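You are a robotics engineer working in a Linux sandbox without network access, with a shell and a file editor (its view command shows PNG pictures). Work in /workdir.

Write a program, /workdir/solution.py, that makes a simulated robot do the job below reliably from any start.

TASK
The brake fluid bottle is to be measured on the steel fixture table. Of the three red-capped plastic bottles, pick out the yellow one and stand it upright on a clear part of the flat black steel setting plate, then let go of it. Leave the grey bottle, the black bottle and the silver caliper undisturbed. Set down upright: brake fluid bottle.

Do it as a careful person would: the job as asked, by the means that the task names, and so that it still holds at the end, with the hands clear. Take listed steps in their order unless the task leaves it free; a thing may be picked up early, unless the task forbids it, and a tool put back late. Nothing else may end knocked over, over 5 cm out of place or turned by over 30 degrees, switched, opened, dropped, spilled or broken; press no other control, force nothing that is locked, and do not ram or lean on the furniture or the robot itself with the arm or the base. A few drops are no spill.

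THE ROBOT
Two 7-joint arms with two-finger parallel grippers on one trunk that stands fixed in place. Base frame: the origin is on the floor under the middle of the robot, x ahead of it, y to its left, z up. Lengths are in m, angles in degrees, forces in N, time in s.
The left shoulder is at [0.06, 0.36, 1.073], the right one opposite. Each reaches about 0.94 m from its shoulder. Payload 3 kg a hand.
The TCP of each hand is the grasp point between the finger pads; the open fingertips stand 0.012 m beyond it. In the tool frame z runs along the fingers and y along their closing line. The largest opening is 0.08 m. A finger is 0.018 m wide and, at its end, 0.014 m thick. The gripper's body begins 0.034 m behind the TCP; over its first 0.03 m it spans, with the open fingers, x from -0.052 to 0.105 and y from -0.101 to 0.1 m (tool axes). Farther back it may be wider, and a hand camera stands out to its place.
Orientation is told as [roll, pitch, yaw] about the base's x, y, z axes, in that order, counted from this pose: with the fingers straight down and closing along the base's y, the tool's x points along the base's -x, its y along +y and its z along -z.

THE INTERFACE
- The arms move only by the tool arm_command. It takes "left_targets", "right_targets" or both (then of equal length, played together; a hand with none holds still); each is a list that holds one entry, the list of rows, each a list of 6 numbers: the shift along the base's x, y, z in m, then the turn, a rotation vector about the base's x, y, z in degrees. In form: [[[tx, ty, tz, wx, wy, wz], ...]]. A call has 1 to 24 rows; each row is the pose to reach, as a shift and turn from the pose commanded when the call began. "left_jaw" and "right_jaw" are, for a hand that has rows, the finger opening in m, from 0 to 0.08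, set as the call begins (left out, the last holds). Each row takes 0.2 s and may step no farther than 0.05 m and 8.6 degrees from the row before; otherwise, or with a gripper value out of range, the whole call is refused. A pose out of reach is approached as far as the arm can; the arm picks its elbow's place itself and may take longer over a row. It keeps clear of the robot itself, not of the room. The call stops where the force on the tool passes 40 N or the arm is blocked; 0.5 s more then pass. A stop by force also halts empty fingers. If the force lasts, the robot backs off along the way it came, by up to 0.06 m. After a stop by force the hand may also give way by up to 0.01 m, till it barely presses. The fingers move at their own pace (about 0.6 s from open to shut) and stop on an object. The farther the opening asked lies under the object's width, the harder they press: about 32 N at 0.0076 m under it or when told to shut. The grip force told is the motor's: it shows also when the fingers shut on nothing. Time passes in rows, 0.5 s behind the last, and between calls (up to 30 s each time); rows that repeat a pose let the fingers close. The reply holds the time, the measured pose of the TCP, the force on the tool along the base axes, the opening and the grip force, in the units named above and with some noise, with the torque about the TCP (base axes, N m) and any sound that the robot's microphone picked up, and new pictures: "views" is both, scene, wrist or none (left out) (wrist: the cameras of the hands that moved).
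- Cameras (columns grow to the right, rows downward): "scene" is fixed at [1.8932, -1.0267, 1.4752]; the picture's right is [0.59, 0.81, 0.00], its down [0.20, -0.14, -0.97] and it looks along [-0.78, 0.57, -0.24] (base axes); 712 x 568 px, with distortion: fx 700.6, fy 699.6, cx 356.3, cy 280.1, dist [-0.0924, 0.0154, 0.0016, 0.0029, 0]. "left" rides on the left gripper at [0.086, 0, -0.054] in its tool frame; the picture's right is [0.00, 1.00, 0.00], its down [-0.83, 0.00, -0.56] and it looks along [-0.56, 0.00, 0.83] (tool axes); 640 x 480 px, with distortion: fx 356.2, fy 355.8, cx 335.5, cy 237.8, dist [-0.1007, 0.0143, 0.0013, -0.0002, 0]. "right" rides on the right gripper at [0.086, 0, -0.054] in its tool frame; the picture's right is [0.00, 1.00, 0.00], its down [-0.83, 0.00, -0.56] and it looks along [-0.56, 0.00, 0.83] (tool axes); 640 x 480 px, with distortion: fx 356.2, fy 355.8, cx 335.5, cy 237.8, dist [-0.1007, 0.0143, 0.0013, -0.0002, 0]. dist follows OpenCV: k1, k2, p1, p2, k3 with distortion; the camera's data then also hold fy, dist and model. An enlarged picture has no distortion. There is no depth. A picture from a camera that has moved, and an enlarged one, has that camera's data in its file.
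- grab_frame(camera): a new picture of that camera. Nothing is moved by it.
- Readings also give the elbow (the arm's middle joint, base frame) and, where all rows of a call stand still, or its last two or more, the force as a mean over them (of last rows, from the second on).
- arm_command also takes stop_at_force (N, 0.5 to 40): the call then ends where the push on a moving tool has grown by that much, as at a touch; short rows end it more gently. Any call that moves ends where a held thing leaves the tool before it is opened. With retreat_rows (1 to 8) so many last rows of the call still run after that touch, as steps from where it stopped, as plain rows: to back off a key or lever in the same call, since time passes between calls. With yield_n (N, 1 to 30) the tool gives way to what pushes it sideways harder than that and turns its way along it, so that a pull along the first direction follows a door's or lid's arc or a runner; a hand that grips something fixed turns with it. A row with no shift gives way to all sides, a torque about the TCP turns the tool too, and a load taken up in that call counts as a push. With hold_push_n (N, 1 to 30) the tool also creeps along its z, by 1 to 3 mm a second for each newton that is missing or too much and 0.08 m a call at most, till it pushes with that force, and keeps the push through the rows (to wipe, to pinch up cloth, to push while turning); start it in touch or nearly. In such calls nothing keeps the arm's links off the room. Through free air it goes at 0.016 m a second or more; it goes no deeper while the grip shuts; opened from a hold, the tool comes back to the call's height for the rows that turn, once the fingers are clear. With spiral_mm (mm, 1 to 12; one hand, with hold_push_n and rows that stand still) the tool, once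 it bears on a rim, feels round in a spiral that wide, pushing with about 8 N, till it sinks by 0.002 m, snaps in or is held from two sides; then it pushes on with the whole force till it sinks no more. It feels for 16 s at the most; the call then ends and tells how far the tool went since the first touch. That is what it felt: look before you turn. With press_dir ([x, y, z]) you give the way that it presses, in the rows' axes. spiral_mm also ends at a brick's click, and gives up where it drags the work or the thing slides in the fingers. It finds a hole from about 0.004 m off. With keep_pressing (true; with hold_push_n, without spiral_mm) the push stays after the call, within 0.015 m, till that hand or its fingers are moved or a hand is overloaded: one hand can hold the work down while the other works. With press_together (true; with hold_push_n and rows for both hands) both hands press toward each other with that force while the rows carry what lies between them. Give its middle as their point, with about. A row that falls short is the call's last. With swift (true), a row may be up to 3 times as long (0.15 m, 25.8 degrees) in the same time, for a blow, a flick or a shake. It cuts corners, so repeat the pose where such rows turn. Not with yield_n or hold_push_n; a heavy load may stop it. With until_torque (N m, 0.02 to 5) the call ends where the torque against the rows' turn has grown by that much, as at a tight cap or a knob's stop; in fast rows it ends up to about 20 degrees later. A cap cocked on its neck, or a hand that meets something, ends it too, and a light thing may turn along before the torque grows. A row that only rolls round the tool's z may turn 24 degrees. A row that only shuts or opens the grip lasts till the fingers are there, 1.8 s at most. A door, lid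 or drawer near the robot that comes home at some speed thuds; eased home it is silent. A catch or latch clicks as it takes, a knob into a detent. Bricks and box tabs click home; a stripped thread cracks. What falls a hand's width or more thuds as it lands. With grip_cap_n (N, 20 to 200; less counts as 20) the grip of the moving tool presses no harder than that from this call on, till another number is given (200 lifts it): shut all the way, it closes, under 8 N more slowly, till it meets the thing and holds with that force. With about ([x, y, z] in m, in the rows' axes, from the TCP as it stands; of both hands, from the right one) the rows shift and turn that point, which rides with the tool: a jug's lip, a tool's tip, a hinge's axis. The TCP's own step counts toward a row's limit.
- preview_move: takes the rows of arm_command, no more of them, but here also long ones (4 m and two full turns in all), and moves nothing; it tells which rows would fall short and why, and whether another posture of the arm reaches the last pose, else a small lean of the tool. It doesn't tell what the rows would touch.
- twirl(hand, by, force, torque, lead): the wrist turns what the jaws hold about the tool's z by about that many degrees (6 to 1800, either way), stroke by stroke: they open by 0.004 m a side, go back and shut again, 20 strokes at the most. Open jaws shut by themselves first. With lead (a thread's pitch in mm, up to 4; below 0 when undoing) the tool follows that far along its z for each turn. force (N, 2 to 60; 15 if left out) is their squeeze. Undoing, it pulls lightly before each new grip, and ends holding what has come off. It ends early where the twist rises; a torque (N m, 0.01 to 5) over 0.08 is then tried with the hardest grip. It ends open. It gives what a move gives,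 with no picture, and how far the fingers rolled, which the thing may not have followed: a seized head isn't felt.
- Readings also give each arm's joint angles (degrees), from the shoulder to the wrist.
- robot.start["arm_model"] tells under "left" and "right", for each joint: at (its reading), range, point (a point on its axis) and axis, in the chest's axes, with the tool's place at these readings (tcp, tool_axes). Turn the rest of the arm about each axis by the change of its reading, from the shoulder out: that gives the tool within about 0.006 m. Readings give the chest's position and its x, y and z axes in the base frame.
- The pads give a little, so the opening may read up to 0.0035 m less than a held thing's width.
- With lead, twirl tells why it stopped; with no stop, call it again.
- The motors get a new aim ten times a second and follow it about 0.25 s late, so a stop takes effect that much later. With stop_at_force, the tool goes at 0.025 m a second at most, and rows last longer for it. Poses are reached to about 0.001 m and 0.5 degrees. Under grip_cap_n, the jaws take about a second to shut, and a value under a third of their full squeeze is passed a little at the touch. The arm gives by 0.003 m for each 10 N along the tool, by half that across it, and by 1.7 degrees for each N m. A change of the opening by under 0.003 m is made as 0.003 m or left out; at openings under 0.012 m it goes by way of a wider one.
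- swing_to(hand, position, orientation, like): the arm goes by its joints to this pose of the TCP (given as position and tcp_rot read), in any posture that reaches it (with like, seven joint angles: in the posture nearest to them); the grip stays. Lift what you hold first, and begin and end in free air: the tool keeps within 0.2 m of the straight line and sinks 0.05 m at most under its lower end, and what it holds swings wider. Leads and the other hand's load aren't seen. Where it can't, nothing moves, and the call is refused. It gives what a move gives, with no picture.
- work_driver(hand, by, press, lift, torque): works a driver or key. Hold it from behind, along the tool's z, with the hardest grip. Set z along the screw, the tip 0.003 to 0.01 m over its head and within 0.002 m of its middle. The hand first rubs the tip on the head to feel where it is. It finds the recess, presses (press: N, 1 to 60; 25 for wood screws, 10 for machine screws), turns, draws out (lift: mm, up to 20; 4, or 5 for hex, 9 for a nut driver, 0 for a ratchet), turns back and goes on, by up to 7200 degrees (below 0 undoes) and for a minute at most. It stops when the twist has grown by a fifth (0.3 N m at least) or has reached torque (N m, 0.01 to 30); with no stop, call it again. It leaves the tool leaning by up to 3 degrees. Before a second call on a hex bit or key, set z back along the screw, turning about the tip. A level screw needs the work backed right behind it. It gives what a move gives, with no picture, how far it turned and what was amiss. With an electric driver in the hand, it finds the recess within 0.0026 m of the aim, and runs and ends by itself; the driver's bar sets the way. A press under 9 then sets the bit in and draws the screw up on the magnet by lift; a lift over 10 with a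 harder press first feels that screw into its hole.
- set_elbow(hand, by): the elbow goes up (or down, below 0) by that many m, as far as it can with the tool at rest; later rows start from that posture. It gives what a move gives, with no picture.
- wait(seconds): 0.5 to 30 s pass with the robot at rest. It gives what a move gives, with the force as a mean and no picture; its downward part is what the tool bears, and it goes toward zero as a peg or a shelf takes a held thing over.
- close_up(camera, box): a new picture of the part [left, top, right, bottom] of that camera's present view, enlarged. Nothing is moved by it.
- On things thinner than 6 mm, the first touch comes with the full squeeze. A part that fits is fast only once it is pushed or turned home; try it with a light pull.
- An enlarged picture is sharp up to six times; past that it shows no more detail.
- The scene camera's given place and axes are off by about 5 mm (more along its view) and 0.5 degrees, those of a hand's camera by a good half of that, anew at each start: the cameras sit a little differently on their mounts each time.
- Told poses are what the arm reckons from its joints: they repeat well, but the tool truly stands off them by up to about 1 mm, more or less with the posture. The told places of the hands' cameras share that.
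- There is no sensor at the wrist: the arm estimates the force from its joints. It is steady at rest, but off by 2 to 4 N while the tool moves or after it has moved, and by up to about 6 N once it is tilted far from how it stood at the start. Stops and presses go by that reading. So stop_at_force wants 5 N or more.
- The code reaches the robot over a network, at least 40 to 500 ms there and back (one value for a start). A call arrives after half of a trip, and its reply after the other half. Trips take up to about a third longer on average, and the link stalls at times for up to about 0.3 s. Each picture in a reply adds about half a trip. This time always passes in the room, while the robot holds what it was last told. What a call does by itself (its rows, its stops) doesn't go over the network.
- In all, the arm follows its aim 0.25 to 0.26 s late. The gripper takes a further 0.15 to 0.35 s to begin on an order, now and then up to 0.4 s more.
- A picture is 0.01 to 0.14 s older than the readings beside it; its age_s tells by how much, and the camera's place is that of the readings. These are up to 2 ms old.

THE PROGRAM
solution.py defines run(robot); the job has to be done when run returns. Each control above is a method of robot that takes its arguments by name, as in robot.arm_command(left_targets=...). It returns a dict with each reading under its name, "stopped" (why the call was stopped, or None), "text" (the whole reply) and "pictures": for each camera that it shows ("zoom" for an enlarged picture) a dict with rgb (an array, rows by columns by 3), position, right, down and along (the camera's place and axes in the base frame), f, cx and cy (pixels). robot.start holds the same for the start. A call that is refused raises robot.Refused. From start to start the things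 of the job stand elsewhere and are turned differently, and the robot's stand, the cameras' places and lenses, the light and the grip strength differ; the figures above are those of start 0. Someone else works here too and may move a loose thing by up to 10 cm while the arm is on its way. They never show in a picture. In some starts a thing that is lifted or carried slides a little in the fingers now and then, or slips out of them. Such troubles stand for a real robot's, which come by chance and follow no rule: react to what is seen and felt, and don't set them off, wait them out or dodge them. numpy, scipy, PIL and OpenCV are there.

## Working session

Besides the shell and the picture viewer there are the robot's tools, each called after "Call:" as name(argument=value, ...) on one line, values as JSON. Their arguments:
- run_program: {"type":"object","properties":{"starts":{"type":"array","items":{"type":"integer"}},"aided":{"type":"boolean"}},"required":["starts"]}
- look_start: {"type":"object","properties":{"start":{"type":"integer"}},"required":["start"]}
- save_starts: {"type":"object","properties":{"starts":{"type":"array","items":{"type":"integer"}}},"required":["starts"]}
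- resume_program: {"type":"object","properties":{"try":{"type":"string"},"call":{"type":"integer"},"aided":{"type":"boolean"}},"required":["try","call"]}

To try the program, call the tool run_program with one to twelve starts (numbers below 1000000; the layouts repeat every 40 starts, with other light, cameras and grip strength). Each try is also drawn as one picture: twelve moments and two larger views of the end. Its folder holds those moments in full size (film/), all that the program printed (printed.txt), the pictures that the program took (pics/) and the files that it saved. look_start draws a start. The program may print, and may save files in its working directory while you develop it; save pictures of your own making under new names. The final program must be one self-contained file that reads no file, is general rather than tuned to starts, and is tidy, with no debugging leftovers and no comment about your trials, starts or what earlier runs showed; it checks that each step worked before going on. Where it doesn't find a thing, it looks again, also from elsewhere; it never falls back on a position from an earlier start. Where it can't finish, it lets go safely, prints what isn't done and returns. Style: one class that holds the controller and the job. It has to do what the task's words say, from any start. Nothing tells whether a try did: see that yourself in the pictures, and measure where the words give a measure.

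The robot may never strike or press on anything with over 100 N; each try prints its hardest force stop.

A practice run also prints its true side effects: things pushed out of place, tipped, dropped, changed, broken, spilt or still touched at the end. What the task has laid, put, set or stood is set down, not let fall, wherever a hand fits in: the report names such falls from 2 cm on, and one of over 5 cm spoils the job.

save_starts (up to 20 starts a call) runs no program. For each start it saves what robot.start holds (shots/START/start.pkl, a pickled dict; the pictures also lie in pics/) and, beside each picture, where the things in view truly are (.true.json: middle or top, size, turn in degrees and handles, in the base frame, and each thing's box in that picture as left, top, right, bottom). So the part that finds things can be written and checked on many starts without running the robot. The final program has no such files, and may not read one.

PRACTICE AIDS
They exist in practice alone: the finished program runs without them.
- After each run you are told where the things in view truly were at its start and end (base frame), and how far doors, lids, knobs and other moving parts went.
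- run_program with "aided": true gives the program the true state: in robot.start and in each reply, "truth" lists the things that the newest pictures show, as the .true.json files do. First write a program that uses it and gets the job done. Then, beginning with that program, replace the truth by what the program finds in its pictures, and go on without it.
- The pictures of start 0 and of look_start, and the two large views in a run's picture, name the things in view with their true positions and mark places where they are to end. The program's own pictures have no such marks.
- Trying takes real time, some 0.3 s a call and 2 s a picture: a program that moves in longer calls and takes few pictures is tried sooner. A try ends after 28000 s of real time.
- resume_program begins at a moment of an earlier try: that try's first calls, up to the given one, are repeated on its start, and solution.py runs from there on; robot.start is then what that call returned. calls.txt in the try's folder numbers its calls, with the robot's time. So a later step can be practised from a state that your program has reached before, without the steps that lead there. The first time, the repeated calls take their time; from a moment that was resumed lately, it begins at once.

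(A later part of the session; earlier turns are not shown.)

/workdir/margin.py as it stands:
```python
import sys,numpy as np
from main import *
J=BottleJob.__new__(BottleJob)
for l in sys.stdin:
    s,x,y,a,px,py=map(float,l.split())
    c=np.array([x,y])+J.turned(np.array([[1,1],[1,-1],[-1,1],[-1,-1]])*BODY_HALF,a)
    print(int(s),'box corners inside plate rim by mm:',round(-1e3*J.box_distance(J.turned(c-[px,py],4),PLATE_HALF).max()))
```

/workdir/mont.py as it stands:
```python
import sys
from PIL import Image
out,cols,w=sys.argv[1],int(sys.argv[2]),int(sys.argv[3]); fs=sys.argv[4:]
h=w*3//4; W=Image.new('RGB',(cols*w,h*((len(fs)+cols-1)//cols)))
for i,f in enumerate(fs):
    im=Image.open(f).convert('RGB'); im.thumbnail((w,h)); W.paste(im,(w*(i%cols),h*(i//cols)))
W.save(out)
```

View /workdir/m.png

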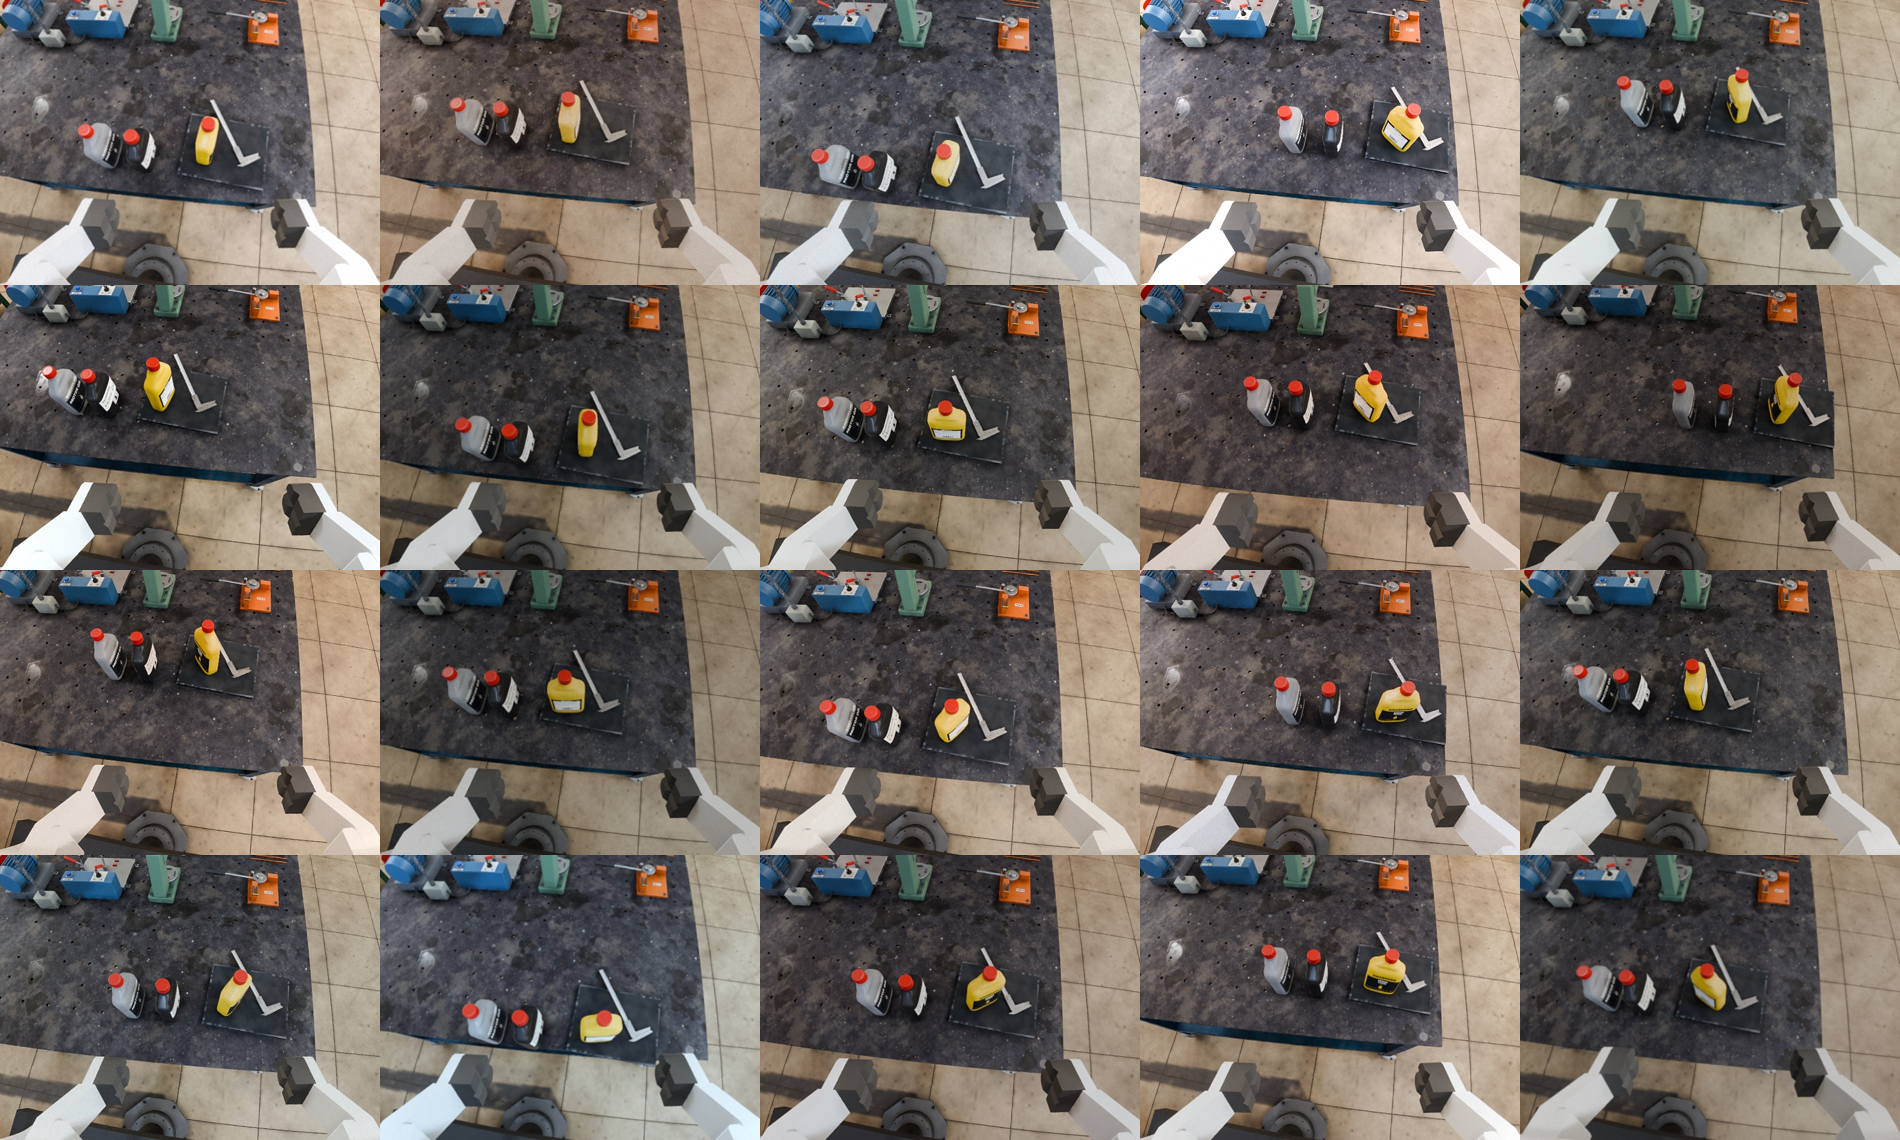

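View /workdir/runs/027_start189/film.png

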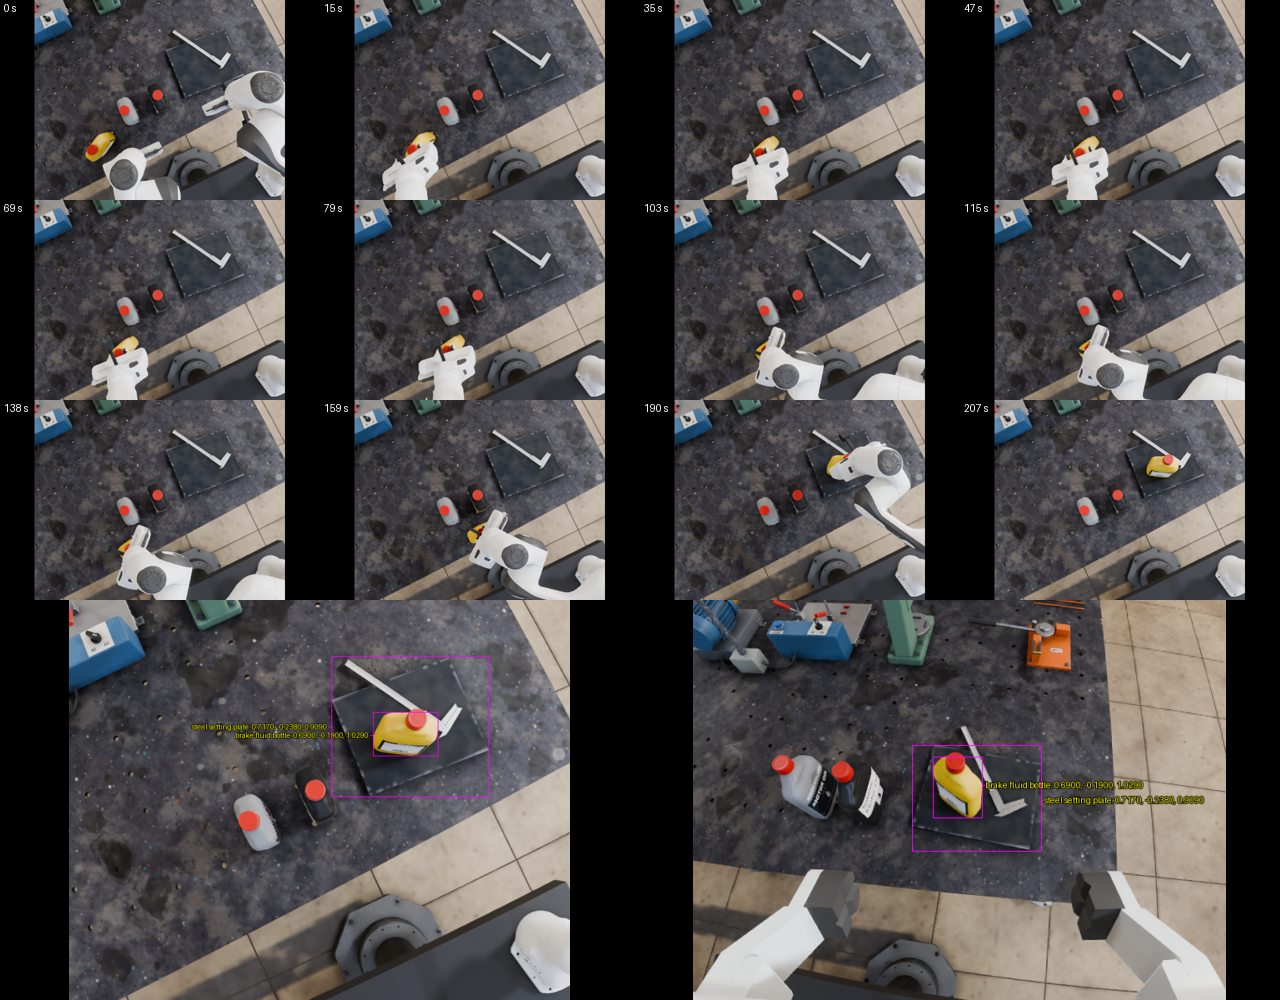

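Call:
run_program(starts=[200,201,202,203,204,205,206,207,208,209])

```text
start 200: the program ran to its end; ended at 98 s after 53 calls; force stops 0; side effects: none; picture: runs/028_start200/film.png
truly, at the start (base frame, m): brake fluid bottle middle [0.631, 0.34, 1.011], turned 45.0 degrees; steel setting plate middle [0.659, -0.323, 0.909], turned -4.0 degrees; lid middle [0.631, 0.34, 1.115], turned 45.0 degrees; lid middle [0.591, 0.1, 1.115], turned 0.0 degrees; lid middle [0.591, -0.04, 1.115], turned 0.0 degrees; motor oil bottle middle [0.591, 0.1, 1.011], turned 0.0 degrees; motor oil bottle middle [0.591, -0.04, 1.011], turned 0.0 degrees; caliper slide middle [0.643, -0.389, 0.923], slid to 0.0 (shut 0.0, open 0.14); vernier caliper middle [0.745, -0.342, 0.92], turned 29.0 degrees
truly, at the end (base frame, m): brake fluid bottle middle [0.651, -0.252, 1.029], turned 2.0 degrees; steel setting plate middle [0.659, -0.323, 0.909], turned -4.0 degrees
truly, parts that move: caliper slide slides from 0 (shut) to 140 (open) mm: 0 at the start, 0 to 0 on the way, 0 at the end
Done: the brake fluid bottle stands upright on a clear part of the plate.

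start 201: the program ran to its end; ended at 137 s after 78 calls; force stops 0; side effects: none; picture: runs/028_start201/film.png
truly, at the start (base frame, m): brake fluid bottle middle [0.894, 0.177, 1.011], turned -163.0 degrees; steel setting plate middle [0.767, -0.504, 0.909], turned -4.0 degrees; lid middle [0.7, -0.222, 1.115], turned 0.0 degrees; lid middle [0.7, -0.082, 1.115], turned 0.0 degrees; motor oil bottle middle [0.7, -0.222, 1.011], turned 0.0 degrees; motor oil bottle middle [0.7, -0.082, 1.011], turned 0.0 degrees
truly, at the end (base frame, m): brake fluid bottle middle [0.754, -0.426, 1.029], turned 150.0 degrees; steel setting plate middle [0.767, -0.504, 0.909], turned -4.0 degrees
truly, parts that move: fixture power switch turns from 0 (shut) to 90 (open) degrees: 0 at the start, 0 to 0 on the way, 0 at the end; arbor press lever turns from 0 (shut) to 85 (open) degrees: -0 at the start, -0 to -0 on the way, -0 at the end; caliper slide slides from 0 (shut) to 140 (open) mm: 0 at the start, 0 to 0 on the way, 0 at the end
Done: the brake fluid bottle stands upright on a clear part of the plate.

start 202: the program ran to its end; ended at 87 s after 45 calls; force stops 0; side effects: none; picture: runs/028_start202/film.png
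truly, at the start (base frame, m): brake fluid bottle middle [0.744, 0.37, 1.011], turned 55.0 degrees; steel setting plate middle [0.767, -0.235, 0.909], turned -4.0 degrees; lid middle [0.7, 0.188, 1.115], turned 0.0 degrees; lid middle [0.744, 0.37, 1.115], turned 54.0 degrees; lid middle [0.7, 0.048, 1.115], turned 0.0 degrees; motor oil bottle middle [0.7, 0.188, 1.011], turned 0.0 degrees; motor oil bottle middle [0.7, 0.048, 1.011], turned 0.0 degrees; caliper slide middle [0.751, -0.301, 0.923], slid to 0.0 (shut 0.0, open 0.14); vernier caliper middle [0.853, -0.254, 0.92], turned 29.0 degrees
truly, at the end (base frame, m): brake fluid bottle middle [0.748, -0.17, 1.029], turned 21.0 degrees; steel setting plate middle [0.767, -0.235, 0.909], turned -4.0 degrees
truly, parts that move: caliper slide slides from 0 (shut) to 140 (open) mm: 0 at the start, 0 to 0 on the way, 0 at the end; fixture power switch turns from 0 (shut) to 90 (open) degrees: 0 at the start, 0 to 0 on the way, 0 at the end
Done: the brake fluid bottle stands upright on a clear part of the plate.

start 203: the program ran to its end; ended at 97 s after 45 calls; force stops 0; side effects: none; picture: runs/028_start203/film.png
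truly, at the start (base frame, m): brake fluid bottle middle [0.805, 0.285, 1.011], turned -16.0 degrees; steel setting plate middle [0.655, -0.273, 0.909], turned -4.0 degrees; lid middle [0.588, 0.15, 1.115], turned 0.0 degrees; lid middle [0.805, 0.285, 1.115], turned -16.0 degrees; lid middle [0.588, 0.01, 1.115], turned 0.0 degrees; motor oil bottle middle [0.588, 0.15, 1.011], turned 0.0 degrees; motor oil bottle middle [0.588, 0.01, 1.011], turned 0.0 degrees; caliper slide middle [0.639, -0.339, 0.923], slid to 0.0 (shut 0.0, open 0.14); vernier caliper middle [0.741, -0.292, 0.92], turned 29.0 degrees
truly, at the end (base frame, m): brake fluid bottle middle [0.621, -0.211, 1.029], turned -61.0 degrees; steel setting plate middle [0.655, -0.273, 0.909], turned -4.0 degrees
truly, parts that move: caliper slide slides from 0 (shut) to 140 (open) mm: 0 at the start, 0 to 0 on the way, 0 at the end
Done: the brake fluid bottle stands upright on a clear part of the plate.

start 204: the program ran to its end; ended at 101 s after 49 calls; force stops 0; side effects: none; picture: runs/028_start204/film.png
truly, at the start (base frame, m): brake fluid bottle middle [0.56, 0.44, 1.011], turned 56.0 degrees; steel setting plate middle [0.636, -0.273, 0.909], turned -4.0 degrees; lid middle [0.569, 0.15, 1.115], turned 0.0 degrees; lid middle [0.56, 0.44, 1.115], turned 56.0 degrees; lid middle [0.569, 0.01, 1.115], turned 0.0 degrees; motor oil bottle middle [0.569, 0.15, 1.011], turned 0.0 degrees; motor oil bottle middle [0.569, 0.01, 1.011], turned 0.0 degrees; vernier caliper middle [0.722, -0.292, 0.92], turned 29.0 degrees; caliper slide middle [0.62, -0.339, 0.923], slid to 0.0 (shut 0.0, open 0.14)
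truly, at the end (base frame, m): brake fluid bottle middle [0.63, -0.2, 1.029], turned 2.0 degrees; steel setting plate middle [0.636, -0.273, 0.909], turned -4.0 degrees
truly, parts that move: caliper slide slides from 0 (shut) to 140 (open) mm: 0 at the start, 0 to 0 on the way, 0 at the end
Done: the brake fluid bottle stands upright on a clear part of the plate.

start 205: the program ran to its end; ended at 81 s after 41 calls; force stops 0; side effects: none; picture: runs/028_start205/film.png
truly, at the start (base frame, m): brake fluid bottle middle [0.52, 0.031, 1.011], turned -85.0 degrees; steel setting plate middle [0.717, -0.414, 0.909], turned -4.0 degrees; lid middle [0.52, 0.031, 1.115], turned -85.0 degrees; lid middle [0.65, 0.009, 1.115], turned 0.0 degrees; lid middle [0.65, -0.131, 1.115], turned 0.0 degrees; motor oil bottle middle [0.65, 0.009, 1.011], turned 0.0 degrees; motor oil bottle middle [0.65, -0.131, 1.011], turned 0.0 degrees; caliper slide middle [0.701, -0.48, 0.923], slid to 0.0 (shut 0.0, open 0.14); vernier caliper middle [0.803, -0.433, 0.92], turned 29.0 degrees
truly, at the end (base frame, m): brake fluid bottle middle [0.69, -0.36, 1.029], turned -127.0 degrees; steel setting plate middle [0.717, -0.414, 0.909], turned -4.0 degrees
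truly, parts that move: caliper slide slides from 0 (shut) to 140 (open) mm: 0 at the start, 0 to 0 on the way, 0 at the end
Done: the brake fluid bottle stands upright on a clear part of the plate.

start 206: the program ran to its end; ended at 201 s after 99 calls; force stops 0; side effects: none; picture: runs/028_start206/film.png
truly, at the start (base frame, m): brake fluid bottle middle [0.778, 0.359, 1.011], turned -153.0 degrees; steel setting plate middle [0.767, -0.381, 0.909], turned -4.0 degrees; lid middle [0.7, 0.041, 1.115], turned 0.0 degrees; lid middle [0.7, -0.099, 1.115], turned 0.0 degrees; lid middle [0.778, 0.359, 1.115], turned -153.0 degrees; motor oil bottle middle [0.7, 0.041, 1.011], turned 0.0 degrees; motor oil bottle middle [0.7, -0.099, 1.011], turned 0.0 degrees; caliper slide middle [0.751, -0.447, 0.923], slid to 0.0 (shut 0.0, open 0.14); vernier caliper middle [0.853, -0.4, 0.92], turned 29.0 degrees
truly, at the end (base frame, m): brake fluid bottle middle [0.752, -0.31, 1.029], turned 151.0 degrees; steel setting plate middle [0.767, -0.381, 0.909], turned -4.0 degrees
truly, parts that move: caliper slide slides from 0 (shut) to 140 (open) mm: 0 at the start, 0 to 0 on the way, 0 at the end
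The bottle has slid in the fingers; it is set down at the next safe place.
Done: the brake fluid bottle stands upright on a clear part of the plate.

start 207: the program ran to its end; ended at 84 s after 41 calls; force stops 0; side effects: none; picture: runs/028_start207/film.png
truly, at the start (base frame, m): brake fluid bottle middle [0.769, 0.108, 1.011], turned 75.0 degrees; steel setting plate middle [0.717, -0.398, 0.909], turned -4.0 degrees; lid middle [0.65, 0.025, 1.115], turned 0.0 degrees; lid middle [0.769, 0.108, 1.115], turned 75.0 degrees; lid middle [0.65, -0.115, 1.115], turned 0.0 degrees; motor oil bottle middle [0.65, 0.025, 1.011], turned 0.0 degrees; motor oil bottle middle [0.65, -0.115, 1.011], turned 0.0 degrees; caliper slide middle [0.701, -0.464, 0.923], slid to 0.0 (shut 0.0, open 0.14); vernier caliper middle [0.803, -0.417, 0.92], turned 29.0 degrees
truly, at the end (base frame, m): brake fluid bottle middle [0.698, -0.339, 1.029], turned 45.0 degrees; steel setting plate middle [0.717, -0.398, 0.909], turned -4.0 degrees
truly, parts that move: caliper slide slides from 0 (shut) to 140 (open) mm: 0 at the start, 0 to 0 on the way, 0 at the end
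Done: the brake fluid bottle stands upright on a clear part of the plate.

start 208: the program ran to its end; ended at 234 s after 132 calls; force stops 0; side effects: none; picture: runs/028_start208/film.png
truly, at the start (base frame, m): brake fluid bottle middle [0.891, 0.386, 1.011], turned -153.0 degrees; steel setting plate middle [0.785, -0.273, 0.909], turned -4.0 degrees; lid middle [0.718, 0.15, 1.115], turned 0.0 degrees; lid middle [0.718, 0.01, 1.115], turned 0.0 degrees; motor oil bottle middle [0.718, 0.15, 1.011], turned 0.0 degrees; caliper slide middle [0.769, -0.339, 0.923], slid to 0.0 (shut 0.0, open 0.14); motor oil bottle middle [0.718, 0.01, 1.011], turned 0.0 degrees; vernier caliper middle [0.871, -0.292, 0.92], turned 29.0 degrees; lid middle [0.891, 0.386, 1.115], turned -153.0 degrees
truly, at the end (base frame, m): brake fluid bottle middle [0.772, -0.201, 1.029], turned 159.0 degrees; steel setting plate middle [0.785, -0.273, 0.909], turned -4.0 degrees
truly, parts that move: caliper slide slides from 0 (shut) to 140 (open) mm: 0 at the start, 0 to 0 on the way, 0 at the end; fixture power switch turns from 0 (shut) to 90 (open) degrees: 0 at the start, 0 to 0 on the way, 0 at the end; fixture test button slides from 0 (shut) to 5 (open) mm: -0 at the start, -0 to -0 on the way, -0 at the end
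The bottle has slid in the fingers; it is set down at the next safe place.
The bottle has slid in the fingers; it is set down at the next safe place.
Done: the brake fluid bottle stands upright on a clear part of the plate.

start 209: the program ran to its end; ended at 97 s after 49 calls; force stops 0; side effects: none; picture: runs/028_start209/film.png
truly, at the start (base frame, m): brake fluid bottle middle [0.741, 0.045, 1.011], turned 120.0 degrees; steel setting plate middle [0.817, -0.543, 0.909], turned -4.0 degrees; lid middle [0.741, 0.045, 1.115], turned 120.0 degrees; lid middle [0.75, -0.12, 1.115], turned 0.0 degrees; lid middle [0.75, -0.26, 1.115], turned 0.0 degrees; motor oil bottle middle [0.75, -0.12, 1.011], turned 0.0 degrees; motor oil bottle middle [0.75, -0.26, 1.011], turned 0.0 degrees
truly, at the end (base frame, m): brake fluid bottle middle [0.769, -0.491, 1.029], turned 85.0 degrees; steel setting plate middle [0.817, -0.543, 0.909], turned -4.0 degrees
truly, parts that move: caliper slide slides from 0 (shut) to 140 (open) mm: 0 at the start, 0 to 0 on the way, 0 at the end
Done: the brake fluid bottle stands upright on a clear part of the plate.
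```

Call:
run_program(starts=[230,231,232,233,234,235,236,237,238,239])

```text
start 230: the program ran to its end; ended at 208 s after 103 calls; force stops 0; side effects: none; picture: runs/029_start230/film.png
truly, at the start (base frame, m): brake fluid bottle middle [0.977, 0.303, 1.011], turned 0.0 degrees; steel setting plate middle [0.812, -0.323, 0.909], turned -4.0 degrees; lid middle [0.744, 0.1, 1.115], turned 0.0 degrees; lid middle [0.744, -0.04, 1.115], turned 0.0 degrees; motor oil bottle middle [0.744, 0.1, 1.011], turned 0.0 degrees; motor oil bottle middle [0.744, -0.04, 1.011], turned 0.0 degrees; caliper slide middle [0.796, -0.389, 0.923], slid to 0.0 (shut 0.0, open 0.14); lid middle [0.977, 0.303, 1.115], turned 0.0 degrees; vernier caliper middle [0.898, -0.342, 0.92], turned 29.0 degrees
truly, at the end (base frame, m): brake fluid bottle middle [0.807, -0.262, 1.029], turned -50.0 degrees; steel setting plate middle [0.812, -0.323, 0.909], turned -4.0 degrees
truly, parts that move: caliper slide slides from 0 (shut) to 140 (open) mm: 0 at the start, 0 to 0 on the way, 0 at the end; fixture power switch turns from 0 (shut) to 90 (open) degrees: 0 at the start, 0 to 0 on the way, 0 at the end; fixture test button slides from 0 (shut) to 5 (open) mm: -0 at the start, -0 to -0 on the way, -0 at the end; arbor press lever turns from 0 (shut) to 85 (open) degrees: -0 at the start, -0 to -0 on the way, -0 at the end; front toggle clamp turns from 0 (shut) to 80 (open) degrees: -0 at the start, -0 to -0 on the way, -0 at the end
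Done: the brake fluid bottle stands upright on a clear part of the plate.

start 231: the program ran to its end; ended at 92 s after 45 calls; force stops 0; side effects: none; picture: runs/029_start231/film.png
truly, at the start (base frame, m): brake fluid bottle middle [0.554, 0.203, 1.011], turned 27.0 degrees; steel setting plate middle [0.767, -0.405, 0.909], turned -4.0 degrees; lid middle [0.554, 0.203, 1.115], turned 27.0 degrees; lid middle [0.7, 0.017, 1.115], turned 0.0 degrees; lid middle [0.7, -0.123, 1.115], turned 0.0 degrees; motor oil bottle middle [0.7, 0.017, 1.011], turned 0.0 degrees; motor oil bottle middle [0.7, -0.123, 1.011], turned 0.0 degrees; caliper slide middle [0.751, -0.471, 0.923], slid to 0.0 (shut 0.0, open 0.14); vernier caliper middle [0.853, -0.424, 0.92], turned 29.0 degrees
truly, at the end (base frame, m): brake fluid bottle middle [0.75, -0.33, 1.029], turned -21.0 degrees; steel setting plate middle [0.767, -0.405, 0.909], turned -4.0 degrees
truly, parts that move: caliper slide slides from 0 (shut) to 140 (open) mm: 0 at the start, 0 to 0 on the way, 0 at the end
Done: the brake fluid bottle stands upright on a clear part of the plate.

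start 232: the program ran to its end; ended at 133 s after 70 calls; force stops 0; side effects: none; picture: runs/029_start232/film.png
truly, at the start (base frame, m): brake fluid bottle middle [0.537, 0.521, 1.011], turned 119.0 degrees; steel setting plate middle [0.569, -0.273, 0.909], turned -4.0 degrees; lid middle [0.537, 0.521, 1.115], turned 119.0 degrees; lid middle [0.502, 0.15, 1.115], turned 0.0 degrees; motor oil bottle middle [0.502, 0.01, 1.011], turned 0.0 degrees; motor oil bottle middle [0.502, 0.15, 1.011], turned 0.0 degrees; vernier caliper middle [0.655, -0.292, 0.92], turned 29.0 degrees; caliper slide middle [0.553, -0.339, 0.923], slid to 0.0 (shut 0.0, open 0.14)
truly, at the end (base frame, m): brake fluid bottle middle [0.551, -0.221, 1.029], turned 55.0 degrees; steel setting plate middle [0.569, -0.273, 0.909], turned -4.0 degrees; lid middle [0.551, -0.221, 1.133], turned 55.0 degrees
truly, parts that move: caliper slide slides from 0 (shut) to 140 (open) mm: 0 at the start, 0 to 0 on the way, 0 at the end
The bottle has slid in the fingers; it is set down at the next safe place.
Done: the brake fluid bottle stands upright on a clear part of the plate.

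start 233: the program ran to its end; ended at 97 s after 49 calls; force stops 0; side effects: none; picture: runs/029_start233/film.png
truly, at the start (base frame, m): brake fluid bottle middle [0.583, 0.419, 1.011], turned -20.0 degrees; steel setting plate middle [0.717, -0.177, 0.909], turned -4.0 degrees; lid middle [0.583, 0.419, 1.115], turned -20.0 degrees; lid middle [0.65, 0.106, 1.115], turned 0.0 degrees; lid middle [0.65, 0.246, 1.115], turned 0.0 degrees; motor oil bottle middle [0.65, 0.246, 1.011], turned 0.0 degrees; motor oil bottle middle [0.65, 0.106, 1.011], turned 0.0 degrees; caliper slide middle [0.701, -0.243, 0.923], slid to 0.0 (shut 0.0, open 0.14); vernier caliper middle [0.803, -0.196, 0.92], turned 29.0 degrees
truly, at the end (base frame, m): brake fluid bottle middle [0.685, -0.12, 1.029], turned -59.0 degrees; steel setting plate middle [0.717, -0.177, 0.909], turned -4.0 degrees
truly, parts that move: caliper slide slides from 0 (shut) to 140 (open) mm: 0 at the start, 0 to 0 on the way, 0 at the end; fixture power switch turns from 0 (shut) to 90 (open) degrees: 0 at the start, 0 to 0 on the way, 0 at the end; fixture test button slides from 0 (shut) to 5 (open) mm: -0 at the start, -0 to -0 on the way, -0 at the end; arbor press lever turns from 0 (shut) to 85 (open) degrees: -0 at the start, -0 to -0 on the way, -0 at the end
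Done: the brake fluid bottle stands upright on a clear part of the plate.

start 234: the program ran to its end; ended at 110 s after 49 calls; force stops 0; side effects: none; picture: runs/029_start234/film.png
truly, at the start (base frame, m): brake fluid bottle middle [0.603, 0.417, 1.011], turned -148.0 degrees; steel setting plate middle [0.649, -0.323, 0.909], turned -4.0 degrees; lid middle [0.603, 0.417, 1.115], turned -148.0 degrees; lid middle [0.581, -0.04, 1.115], turned 0.0 degrees; lid middle [0.581, 0.1, 1.115], turned 0.0 degrees; motor oil bottle middle [0.581, -0.04, 1.011], turned 0.0 degrees; vernier caliper middle [0.735, -0.342, 0.92], turned 29.0 degrees; caliper slide middle [0.633, -0.389, 0.923], slid to 0.0 (shut 0.0, open 0.14); motor oil bottle middle [0.581, 0.1, 1.011], turned 0.0 degrees
truly, at the end (base frame, m): brake fluid bottle middle [0.632, -0.249, 1.029], turned 167.0 degrees; steel setting plate middle [0.649, -0.323, 0.909], turned -4.0 degrees
truly, parts that move: caliper slide slides from 0 (shut) to 140 (open) mm: 0 at the start, 0 to 0 on the way, 0 at the end; fixture power switch turns from 0 (shut) to 90 (open) degrees: 0 at the start, 0 to 0 on the way, 0 at the end
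Done: the brake fluid bottle stands upright on a clear part of the plate.

start 235: the program ran to its end; ended at 179 s after 78 calls; force stops 0; side effects: none; picture: runs/029_start235/film.png
truly, at the start (base frame, m): brake fluid bottle middle [0.82, 0.431, 1.011], turned 86.0 degrees; steel setting plate middle [0.817, -0.371, 0.909], turned -4.0 degrees; lid middle [0.75, -0.088, 1.115], turned 0.0 degrees; motor oil bottle middle [0.75, -0.088, 1.011], turned 0.0 degrees; lid middle [0.75, 0.052, 1.115], turned 0.0 degrees; motor oil bottle middle [0.75, 0.052, 1.011], turned 0.0 degrees; caliper slide middle [0.801, -0.437, 0.923], slid to 0.0 (shut 0.0, open 0.14); vernier caliper middle [0.903, -0.39, 0.92], turned 29.0 degrees
truly, at the end (base frame, m): brake fluid bottle middle [0.812, -0.311, 1.029], turned 21.0 degrees; steel setting plate middle [0.817, -0.371, 0.909], turned -4.0 degrees
truly, parts that move: caliper slide slides from 0 (shut) to 140 (open) mm: 0 at the start, 0 to 0 on the way, 0 at the end
Done: the brake fluid bottle stands upright on a clear part of the plate.

start 236: the program ran to its end; ended at 98 s after 49 calls; force stops 0; side effects: none; picture: runs/029_start236/film.png
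truly, at the start (base frame, m): brake fluid bottle middle [0.673, 0.413, 1.011], turned -167.0 degrees; steel setting plate middle [0.767, -0.14, 0.909], turned -4.0 degrees; lid middle [0.673, 0.413, 1.115], turned -167.0 degrees; lid middle [0.7, 0.282, 1.115], turned 0.0 degrees; motor oil bottle middle [0.7, 0.282, 1.011], turned 0.0 degrees; caliper slide middle [0.751, -0.206, 0.923], slid to 0.0 (shut 0.0, open 0.14); lid middle [0.7, 0.142, 1.115], turned 0.0 degrees; vernier caliper middle [0.853, -0.159, 0.92], turned 29.0 degrees; motor oil bottle middle [0.7, 0.142, 1.011], turned 0.0 degrees
truly, at the end (base frame, m): brake fluid bottle middle [0.747, -0.067, 1.029], turned 156.0 degrees; steel setting plate middle [0.767, -0.14, 0.909], turned -4.0 degrees
truly, parts that move: caliper slide slides from 0 (shut) to 140 (open) mm: 0 at the start, 0 to 0 on the way, 0 at the end; fixture power switch turns from 0 (shut) to 90 (open) degrees: 0 at the start, 0 to 0 on the way, 0 at the end; fixture test button slides from 0 (shut) to 5 (open) mm: -0 at the start, -0 to -0 on the way, -0 at the end; arbor press lever turns from 0 (shut) to 85 (open) degrees: -0 at the start, -0 to -0 on the way, -0 at the end
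Done: the brake fluid bottle stands upright on a clear part of the plate.

start 237: the program ran to its end; ended at 91 s after 45 calls; force stops 0; side effects: none; picture: runs/029_start237/film.png
truly, at the start (base frame, m): brake fluid bottle middle [0.564, 0.035, 1.011], turned 81.0 degrees; steel setting plate middle [0.767, -0.534, 0.909], turned -4.0 degrees; lid middle [0.564, 0.035, 1.115], turned 81.0 degrees; lid middle [0.7, -0.112, 1.115], turned 0.0 degrees; lid middle [0.7, -0.252, 1.115], turned 0.0 degrees; motor oil bottle middle [0.7, -0.112, 1.011], turned 0.0 degrees; motor oil bottle middle [0.7, -0.252, 1.011], turned 0.0 degrees
truly, at the end (base frame, m): brake fluid bottle middle [0.758, -0.478, 1.029], turned 34.0 degrees; steel setting plate middle [0.767, -0.534, 0.909], turned -4.0 degrees
truly, parts that move: caliper slide slides from 0 (shut) to 140 (open) mm: 0 at the start, 0 to 0 on the way, 0 at the end
Done: the brake fluid bottle stands upright on a clear part of the plate.

start 238: the program ran to its end; ended at 120 s after 49 calls; force stops 0; side effects: none; picture: runs/029_start238/film.png
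truly, at the start (base frame, m): brake fluid bottle middle [0.495, 0.237, 1.011], turned -126.0 degrees; steel setting plate middle [0.678, -0.323, 0.909], turned -4.0 degrees; lid middle [0.611, 0.1, 1.115], turned 0.0 degrees; lid middle [0.495, 0.237, 1.115], turned -126.0 degrees; lid middle [0.611, -0.04, 1.115], turned 0.0 degrees; motor oil bottle middle [0.611, 0.1, 1.011], turned 0.0 degrees; motor oil bottle middle [0.611, -0.04, 1.011], turned 0.0 degrees; caliper slide middle [0.662, -0.389, 0.923], slid to 0.0 (shut 0.0, open 0.14); vernier caliper middle [0.764, -0.342, 0.92], turned 29.0 degrees
truly, at the end (base frame, m): brake fluid bottle middle [0.67, -0.259, 1.029], turned -160.0 degrees; steel setting plate middle [0.678, -0.323, 0.909], turned -4.0 degrees
truly, parts that move: caliper slide slides from 0 (shut) to 140 (open) mm: 0 at the start, 0 to 0 on the way, 0 at the end
Done: the brake fluid bottle stands upright on a clear part of the plate.

start 239: the program ran to its end; ended at 258 s after 124 calls; force stops 0; side effects: none; picture: runs/029_start239/film.png
truly, at the start (base frame, m): brake fluid bottle middle [0.783, 0.345, 1.011], turned -157.0 degrees; steel setting plate middle [0.717, -0.388, 0.909], turned -4.0 degrees; lid middle [0.65, 0.034, 1.115], turned 0.0 degrees; lid middle [0.65, -0.106, 1.115], turned 0.0 degrees; lid middle [0.783, 0.345, 1.115], turned -157.0 degrees; motor oil bottle middle [0.65, 0.034, 1.011], turned 0.0 degrees; motor oil bottle middle [0.65, -0.106, 1.011], turned 0.0 degrees; caliper slide middle [0.701, -0.454, 0.923], slid to 0.0 (shut 0.0, open 0.14); vernier caliper middle [0.803, -0.407, 0.92], turned 29.0 degrees
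truly, at the end (base frame, m): brake fluid bottle middle [0.711, -0.31, 1.029], turned 161.0 degrees; steel setting plate middle [0.717, -0.388, 0.909], turned -4.0 degrees
truly, parts that move: caliper slide slides from 0 (shut) to 140 (open) mm: 0 at the start, 0 to 0 on the way, 0 at the end; fixture power switch turns from 0 (shut) to 90 (open) degrees: 0 at the start, 0 to 0 on the way, 0 at the end; fixture test button slides from 0 (shut) to 5 (open) mm: -0 at the start, -0 to -0 on the way, -0 at the end; arbor press lever turns from 0 (shut) to 85 (open) degrees: -0 at the start, -0 to -0 on the way, -0 at the end
The bottle has slid in the fingers; it is set down at the next safe place.
The bottle has slid in the fingers; it is set down at the next safe place.
Done: the brake fluid bottle stands upright on a clear part of the plate.
```

```bash
cd /workdir && python margin.py <<'E' | awk '{printf "%s:%s ",$1,$NF}'
200 0.651 -0.252 2 0.659 -0.323
201 0.754 -0.426 150 0.767 -0.504
202 0.748 -0.17 21 0.767 -0.235
203 0.621 -0.211 -61 0.655 -0.273
204 0.63 -0.2 2 0.636 -0.273
205 0.69 -0.36 -127 0.717 -0.414
206 0.752 -0.31 151 0.767 -0.381
207 0.698 -0.339 45 0.717 -0.398
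208 0.772 -0.201 159 0.785 -0.273
209 0.769 -0.491 85 0.817 -0.543
230 0.807 -0.262 -50 0.812 -0.323
231 0.75 -0.33 -21 0.767 -0.405
232 0.551 -0.221 55 0.569 -0.273
233 0.685 -0.12 -59 0.717 -0.177
234 0.632 -0.249 167 0.649 -0.323
235 0.812 -0.311 21 0.817 -0.371
236 0.747 -0.067 156 0.767 -0.14
237 0.758 -0.478 34 0.767 -0.534
238 0.67 -0.259 -160 0.678 -0.323
239 0.711 -0.31 161 0.717 -0.388
E
echo; grep -c slid runs/02[6-9]_*/printed.txt | grep -v ':0'; cat runs/02[6-9]_*/printed.txt | sed 's/\.\([A-Z]\)/.\n\1/g' | sort | uniq -c
for d in runs/02[6-9]_*; do cmp -s $d/solution.py solution.py || echo differs $d; done; grep -nE "open\(|pickle|truth|imwrite|\.save|^class " solution.py
python mont.py m.png 5 380 $(for d in runs/02[89]_*; do ls $d/pics/*_right.png | tail -1; done)
```

```text
200:50 201:26 202:36 203:31 204:48 205:38 206:34 207:34 208:39 209:43 230:32 231:37 232:39 233:32 234:41 235:44 236:35 237:41 238:41 239:34 
runs/026_start179/printed.txt:1
runs/027_start186/printed.txt:1
runs/027_start189/printed.txt:3
runs/028_start206/printed.txt:1
runs/028_start208/printed.txt:2
runs/029_start232/printed.txt:1
runs/029_start239/printed.txt:2
     40 Done: the brake fluid bottle stands upright on a clear part of the plate.
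     11 The bottle has slid in the fingers; it is set down at the next safe place.
60:class BottleJob:
```

View /workdir/m.png

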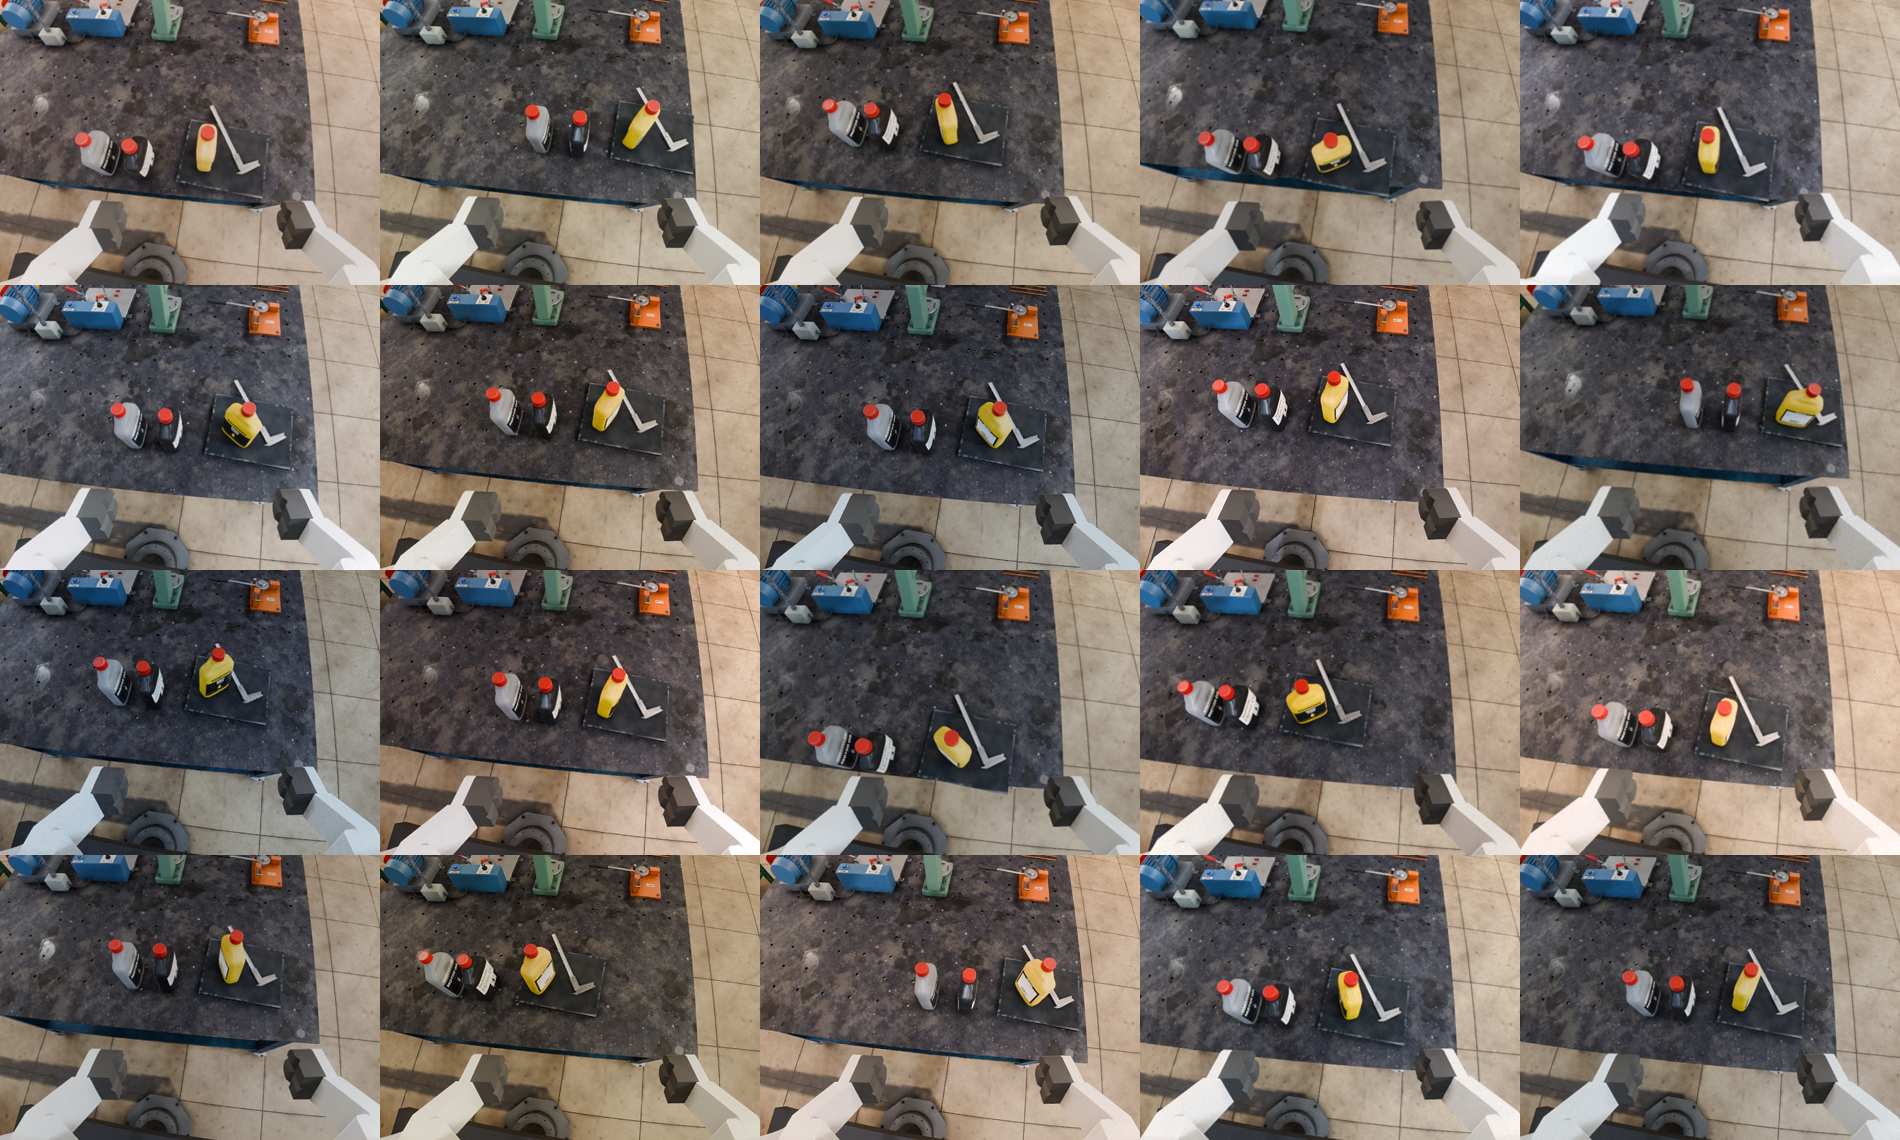

